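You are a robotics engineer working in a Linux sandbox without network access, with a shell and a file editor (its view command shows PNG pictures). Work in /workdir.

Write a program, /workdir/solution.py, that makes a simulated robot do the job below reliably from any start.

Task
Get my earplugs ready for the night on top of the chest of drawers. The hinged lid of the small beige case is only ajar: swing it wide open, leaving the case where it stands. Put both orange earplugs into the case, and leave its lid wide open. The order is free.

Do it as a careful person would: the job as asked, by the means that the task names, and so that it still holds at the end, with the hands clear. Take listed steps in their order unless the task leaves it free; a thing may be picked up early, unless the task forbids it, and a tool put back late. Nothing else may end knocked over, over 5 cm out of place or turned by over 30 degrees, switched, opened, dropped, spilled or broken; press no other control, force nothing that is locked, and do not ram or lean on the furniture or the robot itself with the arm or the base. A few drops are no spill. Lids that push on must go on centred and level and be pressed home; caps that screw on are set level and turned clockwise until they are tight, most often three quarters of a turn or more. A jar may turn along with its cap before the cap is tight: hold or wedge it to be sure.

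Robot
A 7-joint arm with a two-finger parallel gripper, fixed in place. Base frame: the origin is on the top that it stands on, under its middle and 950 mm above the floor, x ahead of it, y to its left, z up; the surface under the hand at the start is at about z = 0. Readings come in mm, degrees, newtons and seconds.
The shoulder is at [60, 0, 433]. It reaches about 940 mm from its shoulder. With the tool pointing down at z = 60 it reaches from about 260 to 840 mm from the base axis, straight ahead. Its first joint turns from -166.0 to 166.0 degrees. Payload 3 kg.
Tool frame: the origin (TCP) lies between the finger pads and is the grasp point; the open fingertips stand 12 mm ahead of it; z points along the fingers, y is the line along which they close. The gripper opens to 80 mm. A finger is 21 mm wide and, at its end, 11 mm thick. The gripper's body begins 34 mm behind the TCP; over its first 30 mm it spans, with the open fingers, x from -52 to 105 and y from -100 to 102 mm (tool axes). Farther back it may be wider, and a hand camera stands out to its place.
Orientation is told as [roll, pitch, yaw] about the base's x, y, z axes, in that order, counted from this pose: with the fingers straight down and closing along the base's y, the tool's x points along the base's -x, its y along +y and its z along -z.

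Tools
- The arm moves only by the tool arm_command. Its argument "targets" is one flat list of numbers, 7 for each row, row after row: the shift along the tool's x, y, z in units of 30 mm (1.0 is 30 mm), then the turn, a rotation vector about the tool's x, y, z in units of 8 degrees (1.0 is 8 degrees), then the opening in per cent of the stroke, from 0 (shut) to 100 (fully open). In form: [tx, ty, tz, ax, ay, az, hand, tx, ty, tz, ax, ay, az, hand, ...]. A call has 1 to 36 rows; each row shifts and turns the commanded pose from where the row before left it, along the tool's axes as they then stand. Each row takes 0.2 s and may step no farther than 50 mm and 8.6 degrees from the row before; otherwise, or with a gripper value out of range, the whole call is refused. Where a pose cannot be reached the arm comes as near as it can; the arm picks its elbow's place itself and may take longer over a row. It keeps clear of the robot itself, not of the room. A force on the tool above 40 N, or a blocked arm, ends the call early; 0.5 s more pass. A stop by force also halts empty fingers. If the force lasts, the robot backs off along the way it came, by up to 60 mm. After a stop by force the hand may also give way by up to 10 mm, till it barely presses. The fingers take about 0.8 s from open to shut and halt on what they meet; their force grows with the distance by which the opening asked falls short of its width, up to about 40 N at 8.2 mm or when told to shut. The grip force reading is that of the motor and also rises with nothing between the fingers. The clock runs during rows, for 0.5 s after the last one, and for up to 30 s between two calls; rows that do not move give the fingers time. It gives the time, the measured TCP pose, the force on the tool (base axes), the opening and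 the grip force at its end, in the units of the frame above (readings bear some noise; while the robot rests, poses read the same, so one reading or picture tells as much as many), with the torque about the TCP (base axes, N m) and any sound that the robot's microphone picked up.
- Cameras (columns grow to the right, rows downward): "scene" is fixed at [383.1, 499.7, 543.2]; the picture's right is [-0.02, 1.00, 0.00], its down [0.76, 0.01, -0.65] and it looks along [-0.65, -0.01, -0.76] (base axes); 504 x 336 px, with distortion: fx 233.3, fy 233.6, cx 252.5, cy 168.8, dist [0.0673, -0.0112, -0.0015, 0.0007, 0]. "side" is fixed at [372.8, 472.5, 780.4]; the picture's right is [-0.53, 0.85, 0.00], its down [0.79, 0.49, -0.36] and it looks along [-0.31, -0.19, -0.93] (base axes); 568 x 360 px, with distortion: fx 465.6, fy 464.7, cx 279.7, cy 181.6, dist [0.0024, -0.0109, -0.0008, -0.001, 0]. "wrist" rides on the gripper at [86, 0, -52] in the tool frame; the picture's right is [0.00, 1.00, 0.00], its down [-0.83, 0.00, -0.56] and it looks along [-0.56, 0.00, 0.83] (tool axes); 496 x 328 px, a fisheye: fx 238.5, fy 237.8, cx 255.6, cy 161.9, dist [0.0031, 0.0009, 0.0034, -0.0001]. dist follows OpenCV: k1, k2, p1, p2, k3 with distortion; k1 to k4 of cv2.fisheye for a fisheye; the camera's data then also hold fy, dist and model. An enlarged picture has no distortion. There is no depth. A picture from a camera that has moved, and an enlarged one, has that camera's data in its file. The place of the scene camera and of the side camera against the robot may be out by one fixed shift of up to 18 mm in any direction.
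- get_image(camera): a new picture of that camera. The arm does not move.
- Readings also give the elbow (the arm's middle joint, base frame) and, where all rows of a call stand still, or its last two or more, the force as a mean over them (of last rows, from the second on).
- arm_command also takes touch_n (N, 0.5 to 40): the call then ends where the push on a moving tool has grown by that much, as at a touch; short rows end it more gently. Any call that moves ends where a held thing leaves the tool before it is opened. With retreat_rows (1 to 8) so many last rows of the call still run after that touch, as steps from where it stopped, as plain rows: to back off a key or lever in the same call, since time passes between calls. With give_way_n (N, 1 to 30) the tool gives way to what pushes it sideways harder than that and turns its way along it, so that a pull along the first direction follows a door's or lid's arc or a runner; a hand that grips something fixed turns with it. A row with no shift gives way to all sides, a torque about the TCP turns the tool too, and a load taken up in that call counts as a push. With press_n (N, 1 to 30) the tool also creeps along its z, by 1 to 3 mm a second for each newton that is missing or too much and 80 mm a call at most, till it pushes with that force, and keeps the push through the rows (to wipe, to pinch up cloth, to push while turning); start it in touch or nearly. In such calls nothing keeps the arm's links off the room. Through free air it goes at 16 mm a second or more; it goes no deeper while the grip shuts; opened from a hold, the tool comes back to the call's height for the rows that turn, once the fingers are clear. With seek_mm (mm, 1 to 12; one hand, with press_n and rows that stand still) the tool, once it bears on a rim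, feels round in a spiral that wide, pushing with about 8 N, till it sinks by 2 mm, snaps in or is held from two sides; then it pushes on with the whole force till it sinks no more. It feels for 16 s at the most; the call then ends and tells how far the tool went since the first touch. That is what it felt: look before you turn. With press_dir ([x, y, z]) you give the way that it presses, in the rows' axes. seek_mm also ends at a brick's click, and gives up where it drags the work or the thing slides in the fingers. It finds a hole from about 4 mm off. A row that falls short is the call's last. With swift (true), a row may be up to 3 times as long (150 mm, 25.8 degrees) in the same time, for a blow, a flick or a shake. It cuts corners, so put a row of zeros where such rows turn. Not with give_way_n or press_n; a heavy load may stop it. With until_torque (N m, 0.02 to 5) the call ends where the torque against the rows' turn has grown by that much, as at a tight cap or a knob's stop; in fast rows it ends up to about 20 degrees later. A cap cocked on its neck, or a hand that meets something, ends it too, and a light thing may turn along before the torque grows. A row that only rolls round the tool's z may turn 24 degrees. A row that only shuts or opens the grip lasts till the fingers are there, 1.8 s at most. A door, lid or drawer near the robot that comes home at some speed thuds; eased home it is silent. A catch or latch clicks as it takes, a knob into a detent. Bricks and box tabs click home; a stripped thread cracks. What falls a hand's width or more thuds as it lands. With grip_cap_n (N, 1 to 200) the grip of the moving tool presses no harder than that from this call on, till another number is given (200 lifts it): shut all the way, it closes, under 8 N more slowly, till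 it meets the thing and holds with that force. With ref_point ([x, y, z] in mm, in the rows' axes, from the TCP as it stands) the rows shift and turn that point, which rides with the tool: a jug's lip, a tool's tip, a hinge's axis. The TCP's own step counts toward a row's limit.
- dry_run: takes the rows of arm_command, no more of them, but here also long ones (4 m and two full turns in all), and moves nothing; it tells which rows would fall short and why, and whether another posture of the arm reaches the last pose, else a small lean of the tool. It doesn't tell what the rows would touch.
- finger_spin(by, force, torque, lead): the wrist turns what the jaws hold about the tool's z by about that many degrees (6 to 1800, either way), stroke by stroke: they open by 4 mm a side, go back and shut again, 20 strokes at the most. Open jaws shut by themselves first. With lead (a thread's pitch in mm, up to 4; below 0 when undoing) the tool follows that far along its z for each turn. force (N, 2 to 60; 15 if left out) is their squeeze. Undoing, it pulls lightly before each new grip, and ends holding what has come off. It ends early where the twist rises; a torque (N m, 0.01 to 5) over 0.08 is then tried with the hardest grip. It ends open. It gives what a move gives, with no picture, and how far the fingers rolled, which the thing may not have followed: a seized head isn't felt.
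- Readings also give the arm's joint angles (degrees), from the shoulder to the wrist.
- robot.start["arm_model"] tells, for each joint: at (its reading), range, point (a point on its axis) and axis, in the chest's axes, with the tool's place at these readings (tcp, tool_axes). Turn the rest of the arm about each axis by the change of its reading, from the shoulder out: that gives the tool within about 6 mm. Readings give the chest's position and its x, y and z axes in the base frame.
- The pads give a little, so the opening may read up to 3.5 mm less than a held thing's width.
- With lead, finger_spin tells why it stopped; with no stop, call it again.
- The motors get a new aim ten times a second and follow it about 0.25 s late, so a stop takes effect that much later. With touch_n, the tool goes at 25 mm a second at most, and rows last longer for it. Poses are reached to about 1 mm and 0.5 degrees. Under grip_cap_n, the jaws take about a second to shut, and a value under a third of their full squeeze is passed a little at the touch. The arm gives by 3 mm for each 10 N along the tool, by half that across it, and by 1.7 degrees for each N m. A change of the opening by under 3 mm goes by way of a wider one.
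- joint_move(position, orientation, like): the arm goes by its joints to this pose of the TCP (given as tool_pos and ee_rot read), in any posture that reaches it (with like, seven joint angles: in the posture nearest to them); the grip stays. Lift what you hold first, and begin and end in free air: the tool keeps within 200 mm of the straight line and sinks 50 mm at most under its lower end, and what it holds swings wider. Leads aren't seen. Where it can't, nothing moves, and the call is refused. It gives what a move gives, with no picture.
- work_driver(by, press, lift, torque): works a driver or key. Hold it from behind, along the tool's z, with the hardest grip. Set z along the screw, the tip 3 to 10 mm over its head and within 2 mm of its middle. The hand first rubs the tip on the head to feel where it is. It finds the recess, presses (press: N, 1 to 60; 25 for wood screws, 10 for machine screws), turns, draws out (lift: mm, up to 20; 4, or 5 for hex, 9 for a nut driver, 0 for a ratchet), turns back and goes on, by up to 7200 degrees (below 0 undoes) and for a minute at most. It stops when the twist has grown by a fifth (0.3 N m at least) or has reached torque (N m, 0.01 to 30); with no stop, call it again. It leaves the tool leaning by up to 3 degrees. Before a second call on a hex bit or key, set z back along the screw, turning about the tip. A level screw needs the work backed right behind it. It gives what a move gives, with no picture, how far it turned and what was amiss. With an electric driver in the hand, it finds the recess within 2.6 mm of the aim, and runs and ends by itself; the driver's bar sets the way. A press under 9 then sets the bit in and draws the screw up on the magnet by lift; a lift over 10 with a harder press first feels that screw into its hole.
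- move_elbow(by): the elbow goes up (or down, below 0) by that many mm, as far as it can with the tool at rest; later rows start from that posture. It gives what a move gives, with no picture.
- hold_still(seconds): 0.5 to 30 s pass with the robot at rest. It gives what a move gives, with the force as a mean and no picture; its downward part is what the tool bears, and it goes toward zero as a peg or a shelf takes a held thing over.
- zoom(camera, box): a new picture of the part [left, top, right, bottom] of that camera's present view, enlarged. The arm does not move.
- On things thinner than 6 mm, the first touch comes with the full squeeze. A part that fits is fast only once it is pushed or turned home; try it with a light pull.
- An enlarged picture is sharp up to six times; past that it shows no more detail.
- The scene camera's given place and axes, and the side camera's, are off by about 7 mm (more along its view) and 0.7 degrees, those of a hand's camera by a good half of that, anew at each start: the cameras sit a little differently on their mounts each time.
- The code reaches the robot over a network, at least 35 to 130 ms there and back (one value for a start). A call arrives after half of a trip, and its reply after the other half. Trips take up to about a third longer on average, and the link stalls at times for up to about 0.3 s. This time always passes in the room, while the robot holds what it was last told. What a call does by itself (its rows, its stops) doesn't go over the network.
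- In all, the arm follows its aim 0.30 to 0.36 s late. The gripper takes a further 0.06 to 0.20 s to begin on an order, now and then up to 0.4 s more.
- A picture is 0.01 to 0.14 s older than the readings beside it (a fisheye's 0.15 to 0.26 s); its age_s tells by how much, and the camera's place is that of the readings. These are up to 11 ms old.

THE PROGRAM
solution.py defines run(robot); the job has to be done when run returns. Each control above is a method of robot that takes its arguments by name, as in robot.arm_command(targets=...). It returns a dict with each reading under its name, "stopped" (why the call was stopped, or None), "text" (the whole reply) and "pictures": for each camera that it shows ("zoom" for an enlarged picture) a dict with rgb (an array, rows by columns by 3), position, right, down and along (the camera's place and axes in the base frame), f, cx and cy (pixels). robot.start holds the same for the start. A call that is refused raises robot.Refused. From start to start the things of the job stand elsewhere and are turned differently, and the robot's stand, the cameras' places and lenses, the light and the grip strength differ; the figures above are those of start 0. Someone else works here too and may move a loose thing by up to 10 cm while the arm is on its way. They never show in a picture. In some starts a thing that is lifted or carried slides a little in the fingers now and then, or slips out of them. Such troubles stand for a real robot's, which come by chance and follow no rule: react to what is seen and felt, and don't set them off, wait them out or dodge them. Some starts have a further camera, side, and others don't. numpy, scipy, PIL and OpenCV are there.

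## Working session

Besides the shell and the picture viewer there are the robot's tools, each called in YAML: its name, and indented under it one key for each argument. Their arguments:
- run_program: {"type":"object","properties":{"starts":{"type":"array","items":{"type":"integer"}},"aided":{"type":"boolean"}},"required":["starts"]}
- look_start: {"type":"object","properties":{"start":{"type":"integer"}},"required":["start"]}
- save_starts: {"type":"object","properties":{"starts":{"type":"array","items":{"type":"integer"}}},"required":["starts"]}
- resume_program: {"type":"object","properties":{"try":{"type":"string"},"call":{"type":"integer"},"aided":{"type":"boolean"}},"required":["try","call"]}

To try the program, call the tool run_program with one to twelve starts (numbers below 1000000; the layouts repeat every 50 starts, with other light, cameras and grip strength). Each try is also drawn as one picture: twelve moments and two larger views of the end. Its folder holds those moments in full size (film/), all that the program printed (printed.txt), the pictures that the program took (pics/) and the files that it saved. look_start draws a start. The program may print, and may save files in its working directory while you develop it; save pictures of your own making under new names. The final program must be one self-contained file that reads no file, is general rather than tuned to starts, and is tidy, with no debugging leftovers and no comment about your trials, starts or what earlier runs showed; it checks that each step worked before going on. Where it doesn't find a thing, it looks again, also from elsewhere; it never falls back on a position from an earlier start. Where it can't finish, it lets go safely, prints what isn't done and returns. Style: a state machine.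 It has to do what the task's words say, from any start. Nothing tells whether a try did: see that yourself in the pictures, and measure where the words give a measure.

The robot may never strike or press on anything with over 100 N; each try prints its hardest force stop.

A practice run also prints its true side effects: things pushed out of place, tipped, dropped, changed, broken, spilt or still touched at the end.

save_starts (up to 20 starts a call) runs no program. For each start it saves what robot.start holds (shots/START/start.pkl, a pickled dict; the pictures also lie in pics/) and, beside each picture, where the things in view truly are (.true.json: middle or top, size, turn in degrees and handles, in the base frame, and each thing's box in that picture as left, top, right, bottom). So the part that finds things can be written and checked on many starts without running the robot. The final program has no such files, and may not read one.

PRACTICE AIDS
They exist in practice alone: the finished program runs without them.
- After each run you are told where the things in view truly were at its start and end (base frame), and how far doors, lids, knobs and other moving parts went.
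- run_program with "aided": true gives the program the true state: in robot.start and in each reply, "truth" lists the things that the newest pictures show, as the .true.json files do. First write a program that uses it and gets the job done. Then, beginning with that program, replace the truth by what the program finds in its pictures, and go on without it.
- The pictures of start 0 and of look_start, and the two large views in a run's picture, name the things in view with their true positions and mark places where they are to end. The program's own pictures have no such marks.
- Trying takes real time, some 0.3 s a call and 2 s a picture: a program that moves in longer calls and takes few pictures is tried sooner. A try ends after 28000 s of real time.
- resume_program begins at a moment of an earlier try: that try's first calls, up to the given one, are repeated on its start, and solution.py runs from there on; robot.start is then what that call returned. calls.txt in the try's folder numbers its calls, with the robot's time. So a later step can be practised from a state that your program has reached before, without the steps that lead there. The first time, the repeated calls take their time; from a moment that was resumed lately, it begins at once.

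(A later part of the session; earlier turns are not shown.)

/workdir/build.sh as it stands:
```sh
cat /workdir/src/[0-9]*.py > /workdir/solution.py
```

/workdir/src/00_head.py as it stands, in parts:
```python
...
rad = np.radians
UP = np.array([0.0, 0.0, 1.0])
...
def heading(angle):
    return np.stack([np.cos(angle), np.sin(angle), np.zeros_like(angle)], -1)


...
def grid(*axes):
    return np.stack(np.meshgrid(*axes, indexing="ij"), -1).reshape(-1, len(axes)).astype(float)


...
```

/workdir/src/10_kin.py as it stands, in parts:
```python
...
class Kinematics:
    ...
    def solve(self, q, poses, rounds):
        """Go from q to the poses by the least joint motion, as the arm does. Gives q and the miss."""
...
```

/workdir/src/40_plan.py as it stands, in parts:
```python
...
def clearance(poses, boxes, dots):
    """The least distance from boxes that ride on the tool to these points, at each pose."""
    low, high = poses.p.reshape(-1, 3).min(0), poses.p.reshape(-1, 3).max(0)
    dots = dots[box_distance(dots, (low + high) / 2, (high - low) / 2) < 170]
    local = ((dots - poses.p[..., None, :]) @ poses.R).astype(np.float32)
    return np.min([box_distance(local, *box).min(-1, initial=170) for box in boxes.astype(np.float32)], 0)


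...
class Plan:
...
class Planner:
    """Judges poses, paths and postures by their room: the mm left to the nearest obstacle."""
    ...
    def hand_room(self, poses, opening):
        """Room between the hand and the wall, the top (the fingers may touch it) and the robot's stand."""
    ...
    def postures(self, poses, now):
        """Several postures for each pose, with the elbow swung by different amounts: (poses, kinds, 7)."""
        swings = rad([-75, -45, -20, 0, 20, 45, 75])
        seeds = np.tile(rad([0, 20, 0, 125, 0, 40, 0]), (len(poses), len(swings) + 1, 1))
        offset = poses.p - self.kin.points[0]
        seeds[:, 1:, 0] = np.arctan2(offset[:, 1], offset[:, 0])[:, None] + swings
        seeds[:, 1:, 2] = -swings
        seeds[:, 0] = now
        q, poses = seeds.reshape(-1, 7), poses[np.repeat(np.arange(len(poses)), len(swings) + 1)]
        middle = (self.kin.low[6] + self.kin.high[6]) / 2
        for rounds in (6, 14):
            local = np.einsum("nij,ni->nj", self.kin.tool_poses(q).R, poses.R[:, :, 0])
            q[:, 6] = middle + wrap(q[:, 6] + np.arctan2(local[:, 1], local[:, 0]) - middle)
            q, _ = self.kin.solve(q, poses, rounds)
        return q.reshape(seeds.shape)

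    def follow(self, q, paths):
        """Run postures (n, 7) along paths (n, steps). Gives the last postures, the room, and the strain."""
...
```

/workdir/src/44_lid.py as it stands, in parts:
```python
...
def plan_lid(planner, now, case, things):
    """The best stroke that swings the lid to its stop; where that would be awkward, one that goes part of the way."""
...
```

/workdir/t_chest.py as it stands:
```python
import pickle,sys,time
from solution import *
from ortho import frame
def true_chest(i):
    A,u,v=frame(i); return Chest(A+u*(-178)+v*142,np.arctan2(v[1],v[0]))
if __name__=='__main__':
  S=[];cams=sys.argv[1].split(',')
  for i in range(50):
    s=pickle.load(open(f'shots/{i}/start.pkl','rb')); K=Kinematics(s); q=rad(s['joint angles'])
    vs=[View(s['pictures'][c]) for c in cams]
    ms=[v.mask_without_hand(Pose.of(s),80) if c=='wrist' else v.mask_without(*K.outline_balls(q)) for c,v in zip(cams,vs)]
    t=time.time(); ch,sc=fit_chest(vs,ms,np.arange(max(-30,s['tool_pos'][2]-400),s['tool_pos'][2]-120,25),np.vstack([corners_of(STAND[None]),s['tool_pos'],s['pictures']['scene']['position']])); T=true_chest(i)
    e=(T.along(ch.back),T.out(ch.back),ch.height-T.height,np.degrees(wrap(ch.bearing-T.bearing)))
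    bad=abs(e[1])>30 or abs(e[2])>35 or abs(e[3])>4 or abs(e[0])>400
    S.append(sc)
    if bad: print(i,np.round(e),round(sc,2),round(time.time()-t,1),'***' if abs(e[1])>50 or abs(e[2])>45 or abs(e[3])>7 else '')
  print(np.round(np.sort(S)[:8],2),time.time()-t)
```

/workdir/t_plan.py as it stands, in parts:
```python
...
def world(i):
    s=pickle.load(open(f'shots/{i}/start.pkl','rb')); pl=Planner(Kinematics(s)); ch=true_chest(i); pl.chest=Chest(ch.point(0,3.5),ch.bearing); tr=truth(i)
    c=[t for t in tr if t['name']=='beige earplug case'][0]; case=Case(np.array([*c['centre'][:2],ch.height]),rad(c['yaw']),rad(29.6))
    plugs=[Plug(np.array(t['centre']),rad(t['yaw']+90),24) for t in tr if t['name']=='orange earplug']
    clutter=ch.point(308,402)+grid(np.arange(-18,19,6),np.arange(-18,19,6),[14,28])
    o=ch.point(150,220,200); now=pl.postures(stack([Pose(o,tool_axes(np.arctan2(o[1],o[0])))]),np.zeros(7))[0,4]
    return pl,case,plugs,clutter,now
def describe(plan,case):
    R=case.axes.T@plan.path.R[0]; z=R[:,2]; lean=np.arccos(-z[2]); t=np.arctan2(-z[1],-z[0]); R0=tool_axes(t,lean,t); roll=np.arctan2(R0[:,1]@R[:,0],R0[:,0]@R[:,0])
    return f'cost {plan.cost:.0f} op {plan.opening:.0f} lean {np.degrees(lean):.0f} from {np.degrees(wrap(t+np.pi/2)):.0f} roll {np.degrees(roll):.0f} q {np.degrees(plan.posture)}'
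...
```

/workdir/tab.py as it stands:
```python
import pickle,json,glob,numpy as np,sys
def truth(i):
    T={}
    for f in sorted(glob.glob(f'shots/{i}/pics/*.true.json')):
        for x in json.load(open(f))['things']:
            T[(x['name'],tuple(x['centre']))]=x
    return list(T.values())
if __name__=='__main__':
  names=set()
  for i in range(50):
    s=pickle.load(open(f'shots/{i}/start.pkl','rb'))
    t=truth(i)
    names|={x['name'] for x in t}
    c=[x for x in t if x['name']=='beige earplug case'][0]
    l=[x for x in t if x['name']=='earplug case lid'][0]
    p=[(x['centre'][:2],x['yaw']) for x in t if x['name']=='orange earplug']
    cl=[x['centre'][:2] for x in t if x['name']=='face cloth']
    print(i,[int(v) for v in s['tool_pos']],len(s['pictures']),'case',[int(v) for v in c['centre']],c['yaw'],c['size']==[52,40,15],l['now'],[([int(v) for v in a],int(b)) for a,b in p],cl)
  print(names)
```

```bash
cd /workdir; cat > t_dbg2.py <<'EOF'
from t_plan import *
rng=np.random.default_rng(0)
def ch(self,paths,costs,now,opening,obstacles=(),need=6.0):
    hand=self.hand_room(paths,opening); ok=(hand.min(1)>=need)&np.isfinite(costs)
    for k in np.argsort(np.where(ok,costs,1e9))[:5]:
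        q=rng.uniform(self.kin.low,self.kin.high,(1500,7)); P=paths[np.full(len(q),k)]
        q,_=self.kin.solve(q,P[:,0],60); _,room,strain=self.follow(q,P)
        print('    ',describe(Plan(paths[k],q[room.argmax()],opening,costs[k]),case),hand[k].min().round(),[round(clearance(paths[k],b,d).min()) for b,d in obstacles],room.max().round(),(room>6).sum(),strain[room.argmax()].round())
        g=np.flatnonzero(room>6); 
        if len(g): print('         ',np.degrees(q[g[np.argsort(np.abs(q[g,2]))[:2]]]).tolist().__repr__()[:0],np.degrees(q[g[np.argsort(np.abs(q[g,2]))[0]]]))
Planner.choose=ch
pl,case,plugs,clutter,now=world(19); print(np.degrees([pl.kin.low,pl.kin.high]))
things=np.vstack([clutter]+[p.place+4*UP+np.outer([-12,0,12],heading(p.yaw)) for p in plugs])
plan_lid(pl,now,case,things)
EOF
python3 t_dbg2.py
```

```text
[[-164.  -99. -164.    6. -164.  -33. -209.]
 [ 164.   99.  164.  174.  164.  179.  119.]]
     cost 31 op 80 lean 52 from 90 roll -0 q [ 164.  -99. -164.    6.   73.   97.  119.] 7.0 [6, 26] -inf 0 12.0
     cost 36 op 80 lean 52 from 90 roll -0 q [164. -99. -77.   6. 119. 166. 119.] 10.0 [3, 26] -inf 0 28.0
     cost 42 op 80 lean 45 from 90 roll 15 q [-164.  -99.  164.    6.  164.  -33. -122.] 9.0 [-1, 26] -inf 0 12.0
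     cost 42 op 80 lean 45 from 90 roll 15 q [-164.  -99.  164.    6.  164.  -33. -121.] 8.0 [2, 27] -inf 0 12.0
     cost 54 op 80 lean 45 from 100 roll -0 q [ -31.  -75.  132.  154.   -5.  -33. -110.] 13.0 [9, 18] -inf 0 12.0
     cost 22 op 80 lean 52 from 90 roll -0 q [  58.   38.   27.  146. -156.   59.  -18.] 7.0 [6, 27] 35.0 45 9.0
           [  92.   34.   -0.  144. -153.   50.   -1.]
     cost 23 op 80 lean 52 from 90 roll -15 q [  53.   38.   31.  146. -155.   58.  -36.] 8.0 [24, 27] 47.0 51 9.0
           [  93.   32.   -1.  144. -153.   48.  -16.]
     cost 25 op 80 lean 52 from 90 roll -15 q [-121.  -36. -154.  146. -155.   57.  -33.] 11.0 [22, 26] 45.0 40 9.0
           [  91.   32.    0.  144. -153.   49.  -17.]
     cost 27 op 80 lean 52 from 90 roll -0 q [  62.   37.   24.  146. -156.   58.  -16.] 10.0 [3, 26] 33.0 46 9.0
           [  92.   34.    0.  145. -153.   51.   -1.]
     cost 30 op 80 lean 52 from 90 roll -30 q [  46.   39.   37.  146. -156.   58.  -56.] 11.0 [45, 26] 56.0 61 9.0
           [  90.   31.    1.  144. -153.   48.  -34.]
```

```bash
cd /workdir; python3 - <<'EOF'
s=open('src/40_plan.py').read()
a=s.index('        """Several postures for each pose'); b=s.index('        seeds[:, 0] = now')
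s=s[:a]+'''        """Several postures for each pose, with the elbow swung and the forearm twisted: (poses, kinds, 7)."""
        swings, twists = rad(np.vstack([grid([-75, -45, -20, 0, 20, 45, 75], [0]), grid([-30, 0, 30], [-130, 130])])).T
        seeds = np.tile(rad([0, 20, 0, 125, 0, 40, 0]), (len(poses), len(swings) + 1, 1))
        offset = poses.p - self.kin.points[0]
        seeds[:, 1:, 0] = np.arctan2(offset[:, 1], offset[:, 0])[:, None] + swings
        seeds[:, 1:, 2], seeds[:, 1:, 4] = -swings, twists
'''+s[b:]
open('src/40_plan.py','w').write(s)
EOF
sh build.sh; (python3 t_plan.py $(seq 0 2 49) > a.txt &  python3 t_plan.py $(seq 1 2 49) > b.txt; wait); sort -n a.txt b.txt | sed 's/  */ /g'
```

```text
0 out 193 r 435 cost 13 op 20 lean 45 from 20 roll 15 q [ 55. 31. -4. 142. 96. 46. 25.] [35. 22. 46.] 3.1
1 out 175 r 398 cost 20 op 80 lean 52 from -70 roll 15 q [ 58. 48. 10. 105. 1. 79. 25.] [-44. 71. 57.] 6.2
2 out 173 r 612 cost 13 op 20 lean 38 from 10 roll -0 q [-58. 57. 1. 58. 3. 103. 5.] [ 3. 18. 52.] 2.7
3 out 23 r 390 cost 21 op 80 lean 45 from -20 roll -15 q [-36. 45. 42. 148. -4. 34. 28.] [-71. 28. 40.] 1.5
4 out 158 r 566 cost 15 op 20 lean 38 from -30 roll -15 q [53. 65. 15. 69. -6. 85. -0.] [-36. 25. 49.] 2.3
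5 out 299 r 313 cost 10 op 20 lean 45 from -20 roll -15 q [-25. 5. 7. 148. -30. 68. -33.] [-35. 22. 46.] 3.3
6 out 250 r 474 cost 7 op 20 lean 45 from 0 roll 0 q [ 84. 30. -4. 143. -101. 41. -10.] [-0. 21. 48.] 3.5
7 out 394 r 617 cost 6 op 20 lean 45 from 0 roll -0 q [ 33. 19. -1. 128. -66. 50. -45.] [ 0. 21. 48.] 3.7
8 out 314 r 620 cost 7 op 20 lean 45 from 0 roll 0 q [ 15. 12. 1. 139. -97. 33. -43.] [-0. 21. 48.] 3.7
9 out 209 r 435 cost 5 op 20 lean 45 from 0 roll 0 q [ 47. 39. 4. 122. 35. 58. 19.] [ 0. 21. 48.] 3.6
10 out 370 r 403 cost 3 op 20 lean 45 from 0 roll 0 q [ 28. 20. -1. 122. -6. 82. -6.] [ 0. 21. 48.] 3.8
11 out 269 r 599 cost 6 op 20 lean 45 from 0 roll -0 q [ 44. 39. -2. 122. 87. 44. 27.] [-0. 21. 48.] 3.8
12 out 384 r 505 cost 5 op 20 lean 45 from 0 roll 0 q [ 32. 20. 7. 125. -40. 71. -29.] [-0. 21. 48.] 3.9
13 out 414 r 590 cost 14 op 20 lean 45 from 20 roll 15 q [ 14. 8. -1. 145. 121. 25. 49.] [35. 22. 46.] 3.7
14 out 372 r 521 cost 7 op 20 lean 45 from 0 roll 0 q [ 10. -1. -2. 157. 113. 30. 33.] [-0. 21. 48.] 3.9
15 out 145 r 344 cost 38 op 80 lean 30 from -30 roll -75 q [ 94. 17. 2. 157. -98. 29. -86.] [13. 49. 77.] 2.7
16 out 317 r 441 cost 13 op 20 lean 45 from -10 roll -15 q [ 76. 31. -0. 143. -93. 44. -25.] [-32. 20. 46.] 3.2
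17 out 305 r 554 cost 5 op 20 lean 45 from 0 roll -0 q [50. 64. 1. 69. 4. 92. 6.] [ 0. 21. 48.] 3.8
18 out 341 r 539 cost 5 op 20 lean 45 from 0 roll -0 q [ 63. 47. 3. 104. -39. 67. -23.] [-0. 21. 48.] 3.8
19 out 44 r 522 cost 72 op 80 lean 52 from 90 roll -15 q [ 86. 32. 5. 145. -153. 50. -20.] [30. 54. 54.] 2.2
20 out 222 r 423 cost 20 op 20 lean 38 from 10 roll -0 q [ 82. 27. 3. 146. -94. 39. -11.] [ 3. 18. 52.] 2.6
21 out 163 r 606 cost 6 op 20 lean 45 from 0 roll 0 q [-39. 19. -3. 128. -68. 47. -46.] [-0. 21. 48.] 3.9
22 out 233 r 434 cost 22 op 20 lean 30 from 50 roll 15 q [-63. 18. 3. 125. 10. 66. 30.] [37. 31. 52.] 3.6
23 out 47 r 481 cost 15 op 20 lean 45 from 20 roll 15 q [-19. 28. -5. 151. 135. 46. 18.] [35. 22. 46.] 2.0
24 out 252 r 443 cost 3 op 20 lean 45 from 0 roll -0 q [ 61. 48. -0. 102. 4. 75. 2.] [-0. 21. 48.] 3.8
25 out 349 r 626 cost 5 op 20 lean 45 from 0 roll -0 q [-53. 29. -3. 110. 50. 66. 43.] [-0. 21. 48.] 3.8
26 out 180 r 371 cost 21 op 80 lean 45 from 30 roll 60 q [ 66. 20. -6. 156. 94. 47. 65.] [-10. 33. 77.] 4.8
27 out 215 r 623 cost 6 op 20 lean 45 from 0 roll -0 q [-34. 21. -3. 124. -65. 49. -47.] [-0. 21. 48.] 3.8
28 out 176 r 507 cost 4 op 20 lean 45 from 0 roll 0 q [-55. 40. -1. 90. -4. 96. -4.] [ 0. 21. 48.] 3.1
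29 out 410 r 536 cost 5 op 20 lean 45 from 0 roll 0 q [ 55. 47. 3. 105. -39. 67. -22.] [-0. 21. 48.] 3.7
30 out 298 r 471 cost 13 op 20 lean 45 from 20 roll 15 q [ -4. 21. -7. 124. 36. 73. 41.] [35. 22. 46.] 3.8
31 out 189 r 625 cost 5 op 20 lean 45 from 0 roll 0 q [-43. 40. 6. 91. -39. 83. -37.] [ 0. 21. 48.] 3.7
32 out 428 r 406 cost 11 op 20 lean 45 from -10 roll -15 q [ 63. 33. -3. 136. -56. 49. -29.] [-32. 20. 46.] 3.0
33 out 414 r 643 cost 13 op 20 lean 38 from -0 roll -0 q [ 28. 16. -6. 130. 144. 4. 36.] [-0. 21. 50.] 3.7
34 out 328 r 608 cost 6 op 20 lean 45 from 0 roll -0 q [ -0. 12. -2. 139. 88. 38. 43.] [-0. 21. 48.] 3.8
35 out 155 r 388 cost 28 op 80 lean 30 from 40 roll -60 q [ 86. 20. 2. 154. -98. 29. -72.] [30. 68. 71.] 4.9
36 out 346 r 587 cost 5 op 20 lean 45 from 0 roll 0 q [ 31. 38. -7. 93. -23. 85. -31.] [-0. 21. 48.] 3.7
37 out 269 r 424 cost 12 op 20 lean 45 from 20 roll 15 q [ 45. 33. -5. 136. 72. 50. 28.] [35. 22. 46.] 2.9
38 out 187 r 411 cost 12 op 20 lean 38 from -30 roll -15 q [ 60. 42. 8. 113. -0. 63. -6.] [-36. 25. 49.] 2.8
39 out 387 r 633 cost 5 op 20 lean 45 from 0 roll -0 q [-51. 34. -1. 101. 42. 73. 41.] [-0. 21. 48.] 3.8
40 out 406 r 386 cost 4 op 20 lean 45 from 0 roll 0 q [ 30. 39. 3. 121. 10. 64. 7.] [-0. 21. 48.] 3.9
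41 out 364 r 440 cost 14 op 20 lean 45 from -20 roll -15 q [ 15. 27. 3. 153. -117. 46. -16.] [-35. 22. 46.] 4.0
42 out 76 r 355 cost 19 op 80 lean 45 from 0 roll 60 q [ 22. 34. 41. 146. 10. 43. 93.] [-44. 49. 77.] 3.6
43 out 338 r 578 cost 7 op 20 lean 45 from 0 roll -0 q [ 18. 6. 1. 147. -104. 31. -38.] [-0. 21. 48.] 3.8
44 out 160 r 579 cost 8 op 20 lean 45 from 0 roll 0 q [ 74. 35. 3. 131. -121. 37. -19.] [ 0. 21. 48.] 2.8
45 out 212 r 557 cost 6 op 20 lean 45 from 0 roll -0 q [ 49. 39. -2. 122. 73. 49. 26.] [-0. 21. 48.] 4.1
46 out 204 r 506 cost 15 op 20 lean 45 from -20 roll -15 q [ 76. 31. 4. 142. -131. 42. -24.] [-35. 22. 46.] 3.6
47 out 106 r 595 cost 6 op 20 lean 45 from -0 roll 0 q [ -4. 11. 2. 140. -85. 40. -42.] [ 0. 21. 48.] 3.4
48 out 42 r 523 cost 28 op 80 lean 52 from -70 roll 15 q [34. 62. 37. 97. -0. 70. 57.] [-44. 71. 57.] 1.8
49 out 317 r 572 cost 7 op 20 lean 45 from 0 roll 0 q [ 42. 35. -3. 130. 103. 42. 21.] [-0. 21. 48.] 3.7
```

```bash
cd /workdir && ls && wc -l src/*.py && cat build.sh && cat src/00_head.py src/10_kin.py
```

```text
a.txt
ana_ik.py
b.txt
body.py
build.sh
colstat.py
kin0.py
lib0.py
mont.py
ortho.py
pics
runs
shots
solution.py
src
start0
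t_cal.py
t_cal2.py
t_cal3.py
t_case.py
t_chest.py
t_col.py
t_dbg.py
t_dbg2.py
t_dims.py
t_plan.py
t_scoop.py
t_search.py
tab.py
v
  154 src/00_head.py
  106 src/10_kin.py
  142 src/20_cam.py
   97 src/22_calib.py
  143 src/24_case.py
   34 src/26_plug.py
   61 src/28_search.py
  159 src/40_plan.py
   19 src/42_views.py
   97 src/44_lid.py
   64 src/50_arm.py
 1076 total
cat /workdir/src/[0-9]*.py > /workdir/solution.py
"""Open the earplug case on the chest of drawers and put both earplugs into it.

The job is a state machine (class Job). It rests on three parts:
  Sight    finds the chest, the wall, the case and the plugs, and calibrates the wrist camera;
  Planner  chooses hand poses and arm postures that keep clear of the wall and the things;
  Arm      drives the robot along the planned poses.
Lengths are in mm, angles in radians unless they pass through rad().
"""
from dataclasses import dataclass, replace
from itertools import combinations, product

import cv2
import numpy as np
from scipy.optimize import least_squares, minimize
from scipy.spatial.transform import Rotation

rad = np.radians
UP = np.array([0.0, 0.0, 1.0])
DOWN_POSE = np.diag([-1.0, 1.0, -1.0])   # tool axes at roll = pitch = yaw = 0
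TIP = 12.0                               # fingertips ahead of the TCP
STROKE = 80.0
REACH = 780.0                            # from the base axis, with the fingers down
CAMERA_PLACE = np.array([86.0, 0.0, -52.0])
CAMERA_TILT = rad(34)                    # of its view from the fingers' direction

CHEST_LENGTH, CHEST_DEPTH = 790.0, 450.0
WALL_GAP = 10.0                          # between the chest's back edge and the wall

# The case's frame: x along the hinge, y toward the hinge, z up from the top it stands on.
TRAY = np.array([26.2, 20.4, 15.3])      # half length, half width, height
CAVITY = np.array([20.6, 15.3])          # half length, half width
HINGE = np.array([0.0, 21.0, 15.0])
TRAY_BOX = np.array([[0, 0, TRAY[2] / 2], [*TRAY[:2], TRAY[2] / 2]])      # boxes are (centre, half size)
LID_BOX = np.array([[0, -21.1, 3.5], [26.8, 20.7, 3.0]])                  # from the hinge, turning with the lid
TAB_BOX = np.array([[0, -42.5, -2.0], [6.0, 1.0, 5.5]])                   # the latch at the lid's free edge
LID_STOP = rad(115)
PLUG_LENGTH, PLUG_RADIUS = 24.0, 4.0


class Trouble(Exception):
    """A step cannot be done; the message says why."""


# ---------------------------------------------------------------- geometry

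def turn(axis, angle):
    return Rotation.from_rotvec(np.asarray(axis, float) * np.asarray(angle)[..., None]).as_matrix()


def heading(angle):
    return np.stack([np.cos(angle), np.sin(angle), np.zeros_like(angle)], -1)


def wrap(angle):
    return (angle + np.pi) % (2 * np.pi) - np.pi


def norm(v):
    return np.linalg.norm(v, axis=-1)


def tool_axes(yaw, lean=0.0, toward=0.0):
    """Fingers down at this yaw, then the wrist leant by `lean` toward the bearing `toward`."""
    return turn(heading(toward + np.pi / 2), lean) @ turn(UP, yaw) @ DOWN_POSE


def grid(*axes):
    return np.stack(np.meshgrid(*axes, indexing="ij"), -1).reshape(-1, len(axes)).astype(float)


def in_batches(function, count, size=500):
    """Call a function on runs of indices and join the arrays that it gives."""
    parts = [function(k) for k in np.array_split(np.arange(count), 1 + count // size)]
    return [np.concatenate(arrays) for arrays in zip(*parts)]


def box_distance(points, centre, half, radius=0.0):
    """Signed distance from points to a box with rounded edges."""
    d = np.abs(points - centre) - half + radius
    return norm(np.maximum(d, 0)) + np.minimum(d.max(-1), 0) - radius


@dataclass
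class Pose:
    """The TCP and the tool's axes, or arrays of them: paths, and batches of paths."""
    p: np.ndarray
    R: np.ndarray

    @classmethod
    def of(cls, reading):
        R = Rotation.from_euler("xyz", reading["ee_rot"], degrees=True).as_matrix() @ DOWN_POSE
        return cls(np.array(reading["tool_pos"], float), R)

    def __getitem__(self, index):
        return Pose(self.p[index], self.R[index])

    def __len__(self):
        return len(self.p)

    def moved(self, shift):
        return Pose(self.p + shift, self.R)

    def backed(self, distance):
        return self.moved(-distance * self.R[:, 2])

    def gap_to(self, other):
        return norm(other.p - self.p), Rotation.from_matrix(self.R.T @ other.R).magnitude()

    def steps_to(self, other, step, angle):
        """Evenly spaced poses up to and including `other`."""
        rotvec = Rotation.from_matrix(self.R.T @ other.R).as_rotvec()
        count = max(1, int(np.ceil(max(norm(other.p - self.p) / step, norm(rotvec) / angle))))
        return [Pose(self.p + (other.p - self.p) * k / count, self.R @ turn(rotvec, k / count))
                for k in range(1, count + 1)]


def stack(poses):
    return Pose(np.array([pose.p for pose in poses]), np.array([pose.R for pose in poses]))


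def shifted_paths(R, places):
    """A batch of paths along which each hand keeps its orientation."""
    return Pose(np.stack(places, 1), np.repeat(R[:, None], len(places), 1))


def subdivide(start, way, step, angle):
    poses = [start]
    for pose in way:
        poses += poses[-1].steps_to(pose, step, angle)
    return poses[1:]


@dataclass
class Chest:
    """The chest's top: the middle of its back edge and the bearing from there into the wall."""
    back: np.ndarray
    bearing: float

    @property
    def height(self):
        return self.back[2]

    def point(self, along, out, up=0.0):
        """The point `along` the back edge from its middle and `out` from the wall's side."""
        along, out = np.asarray(along, float)[..., None], np.asarray(out, float)[..., None]
        return self.back + along * heading(self.bearing - np.pi / 2) - out * heading(self.bearing) + up * UP

    def along(self, points):
        return (points - self.back) @ heading(self.bearing - np.pi / 2)

    def out(self, points):
        return (self.back - points) @ heading(self.bearing)


# ---------------------------------------------------------------- the robot's shape

# Boxes around the hand, in the tool frame: (centre, half size).
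HAND_BOXES = np.array([
    [[0, 1, -49], [21, 103, 15]],        # body, lower part
    [[0, 1, -95], [28, 103, 33]],        # body, upper part
    [[-38, 0, -78], [15, 25, 28]],       # block opposite the camera
    [[88, 0, -65], [20, 16, 25]],        # camera
    [[48, 0, -90], [28, 8, 20]],         # camera stalk
    [[48, 48, -138], [33, 33, 30]],      # grip on the last link
    [[0, 0, -185], [48, 48, 110]],       # wrist
], float)
HAND_ROUNDING = np.array([4, 6, 0, 0, 0, 20, 46], float)
# Boxes around one finger; y counts outward from the pad.
FINGER_BOXES = np.array([
    [[0, 5.5, 8], [10.5, 5.5, 4]],
    [[0, 6.5, -1], [10.5, 6.5, 5]],
    [[0, 10, -10], [10.5, 10, 4]],
    [[0, 13.5, -24], [10.5, 13.5, 10]],
], float)
# Balls around the links: joint, shift along an axis (index, mm) twice, radius.
LINK_BALLS = np.array([
    (2, 2, -110, 2, 0, 68), (2, 2, -20, 2, 0, 68), (3, 3, 55, 3, 0, 72), (3, 3, -55, 3, 0, 72),
    (4, 4, -290, 5, 0, 66), (4, 4, -200, 5, 25, 66), (4, 4, -110, 5, 75, 52), (4, 4, 0, 5, 80, 60),
    (4, 4, 0, 5, 0, 62), (6, 6, -155, 6, 0, 54), (6, 6, -90, 6, 0, 54),
])
STAND = np.array([[-17, 45, 50], [188, 175, 50]], float)
POSTS = np.array([[60, 0, 85, 480], [-150, 168, 50, 1100]], float)   # x, y, radius, top
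CORNERS = grid([-1, 1], [-1, 1], [-1, 1])


def finger_boxes(opening):
    left = FINGER_BOXES.copy()
    left[:, 0, 1] += opening / 2
    right = left.copy()
    right[:, 0, 1] *= -1
    return np.concatenate([left, right])


def corners_of(boxes):
    return (boxes[:, None, 0] + boxes[:, None, 1] * CORNERS).reshape(-1, 3)


def surface_dots(box, spacing):
    unit = grid(*(np.linspace(-1, 1, 1 + int(np.ceil(2 * half / spacing))) for half in box[1]))
    return box[0] + box[1] * unit[np.abs(unit).max(1) > 0.999]


class Kinematics:
    """The arm's joints. Every method takes a batch of postures (rows of seven angles)."""

    def __init__(self, start):
        model, origin = start["arm_model"], np.array(start["chest position"])
        self.zero = rad(model["at"])
        self.low, self.high = rad(model["range"]).T
        self.points = np.array(model["point"]) + origin
        self.axes = np.array(model["axis"]) / norm(np.array(model["axis"]))[:, None]
        self.skews = np.cross(np.eye(3), self.axes[:, None])
        self.tcp = np.array(model["tcp"]) + origin
        self.tool = Rotation.from_matrix(np.array(model["tool_axes"]).T).as_matrix()

    def forward(self, q):
        """The TCP, the tool's axes, and a point and the axis of each joint."""
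        R, t = np.tile(np.eye(3), (len(q), 1, 1)), np.zeros((len(q), 3))
        points, axes = [], []
        for point, axis, skew, angle in zip(self.points, self.axes, self.skews, (q - self.zero).T):
            points.append(R @ point + t)
            axes.append(R @ axis)
            angle = angle[:, None, None]
            R = R @ (np.eye(3) + np.sin(angle) * skew + (1 - np.cos(angle)) * (skew @ skew))
            t = points[-1] - R @ point
        return R @ self.tcp + t, R @ self.tool, np.stack(points, 1), np.stack(axes, 1)

    def tool_poses(self, q):
        return Pose(*self.forward(q)[:2])

    def solve(self, q, poses, rounds):
        """Go from q to the poses by the least joint motion, as the arm does. Gives q and the miss."""
        for k in range(rounds + 1):
            tcp, tool, points, axes = self.forward(q)
            miss = np.hstack([(poses.p - tcp) / 1000, Rotation.from_matrix(poses.R @ tool.transpose(0, 2, 1)).as_rotvec()])
            if k == rounds:
                return q, 1000 * norm(miss[:, :3]) + 200 * norm(miss[:, 3:])
            Jt = np.concatenate([np.cross(axes, tcp[:, None] - points) / 1000, axes], 2)
            dq = (Jt @ np.linalg.solve(Jt.transpose(0, 2, 1) @ Jt + 1e-4 * np.eye(6), miss[..., None]))[..., 0]
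            q = np.clip(q + dq / np.maximum(1, np.abs(dq).max(1, keepdims=True) / 0.35), self.low, self.high)

    def joint_room(self, q):
        return np.minimum(q - self.low, self.high - q).min(1)

    def link_balls(self, q):
        _, _, points, axes = self.forward(q)
        joint, a, da, b, db, radius = LINK_BALLS.T
        return points[:, joint] + axes[:, a] * da[:, None] + axes[:, b] * db[:, None], radius

    def outline_balls(self, q):
        """Balls that cover the whole robot in one posture, to mask it in pictures."""
        tcp, tool, points, _ = self.forward(q[None])
        links, radii = self.link_balls(q[None])
        hand = tcp + np.vstack([grid([0], [-70, 0, 70], [-15, -80]), [[85, 0, -65]]]) @ tool[0].T
        trunk = np.vstack([points[0, 0] + grid([0], [0], [-300, -200, -100, 0]), (points[0, 0] + points[0, 2]) / 2])
        stand = STAND[0] + grid([-130, 0, 130], [-120, 0, 120], [35])
        return (np.vstack([links[0], hand, trunk, stand]),
                np.concatenate([radii, [45] * len(hand), [95] * len(trunk), [70] * len(stand)]))
```

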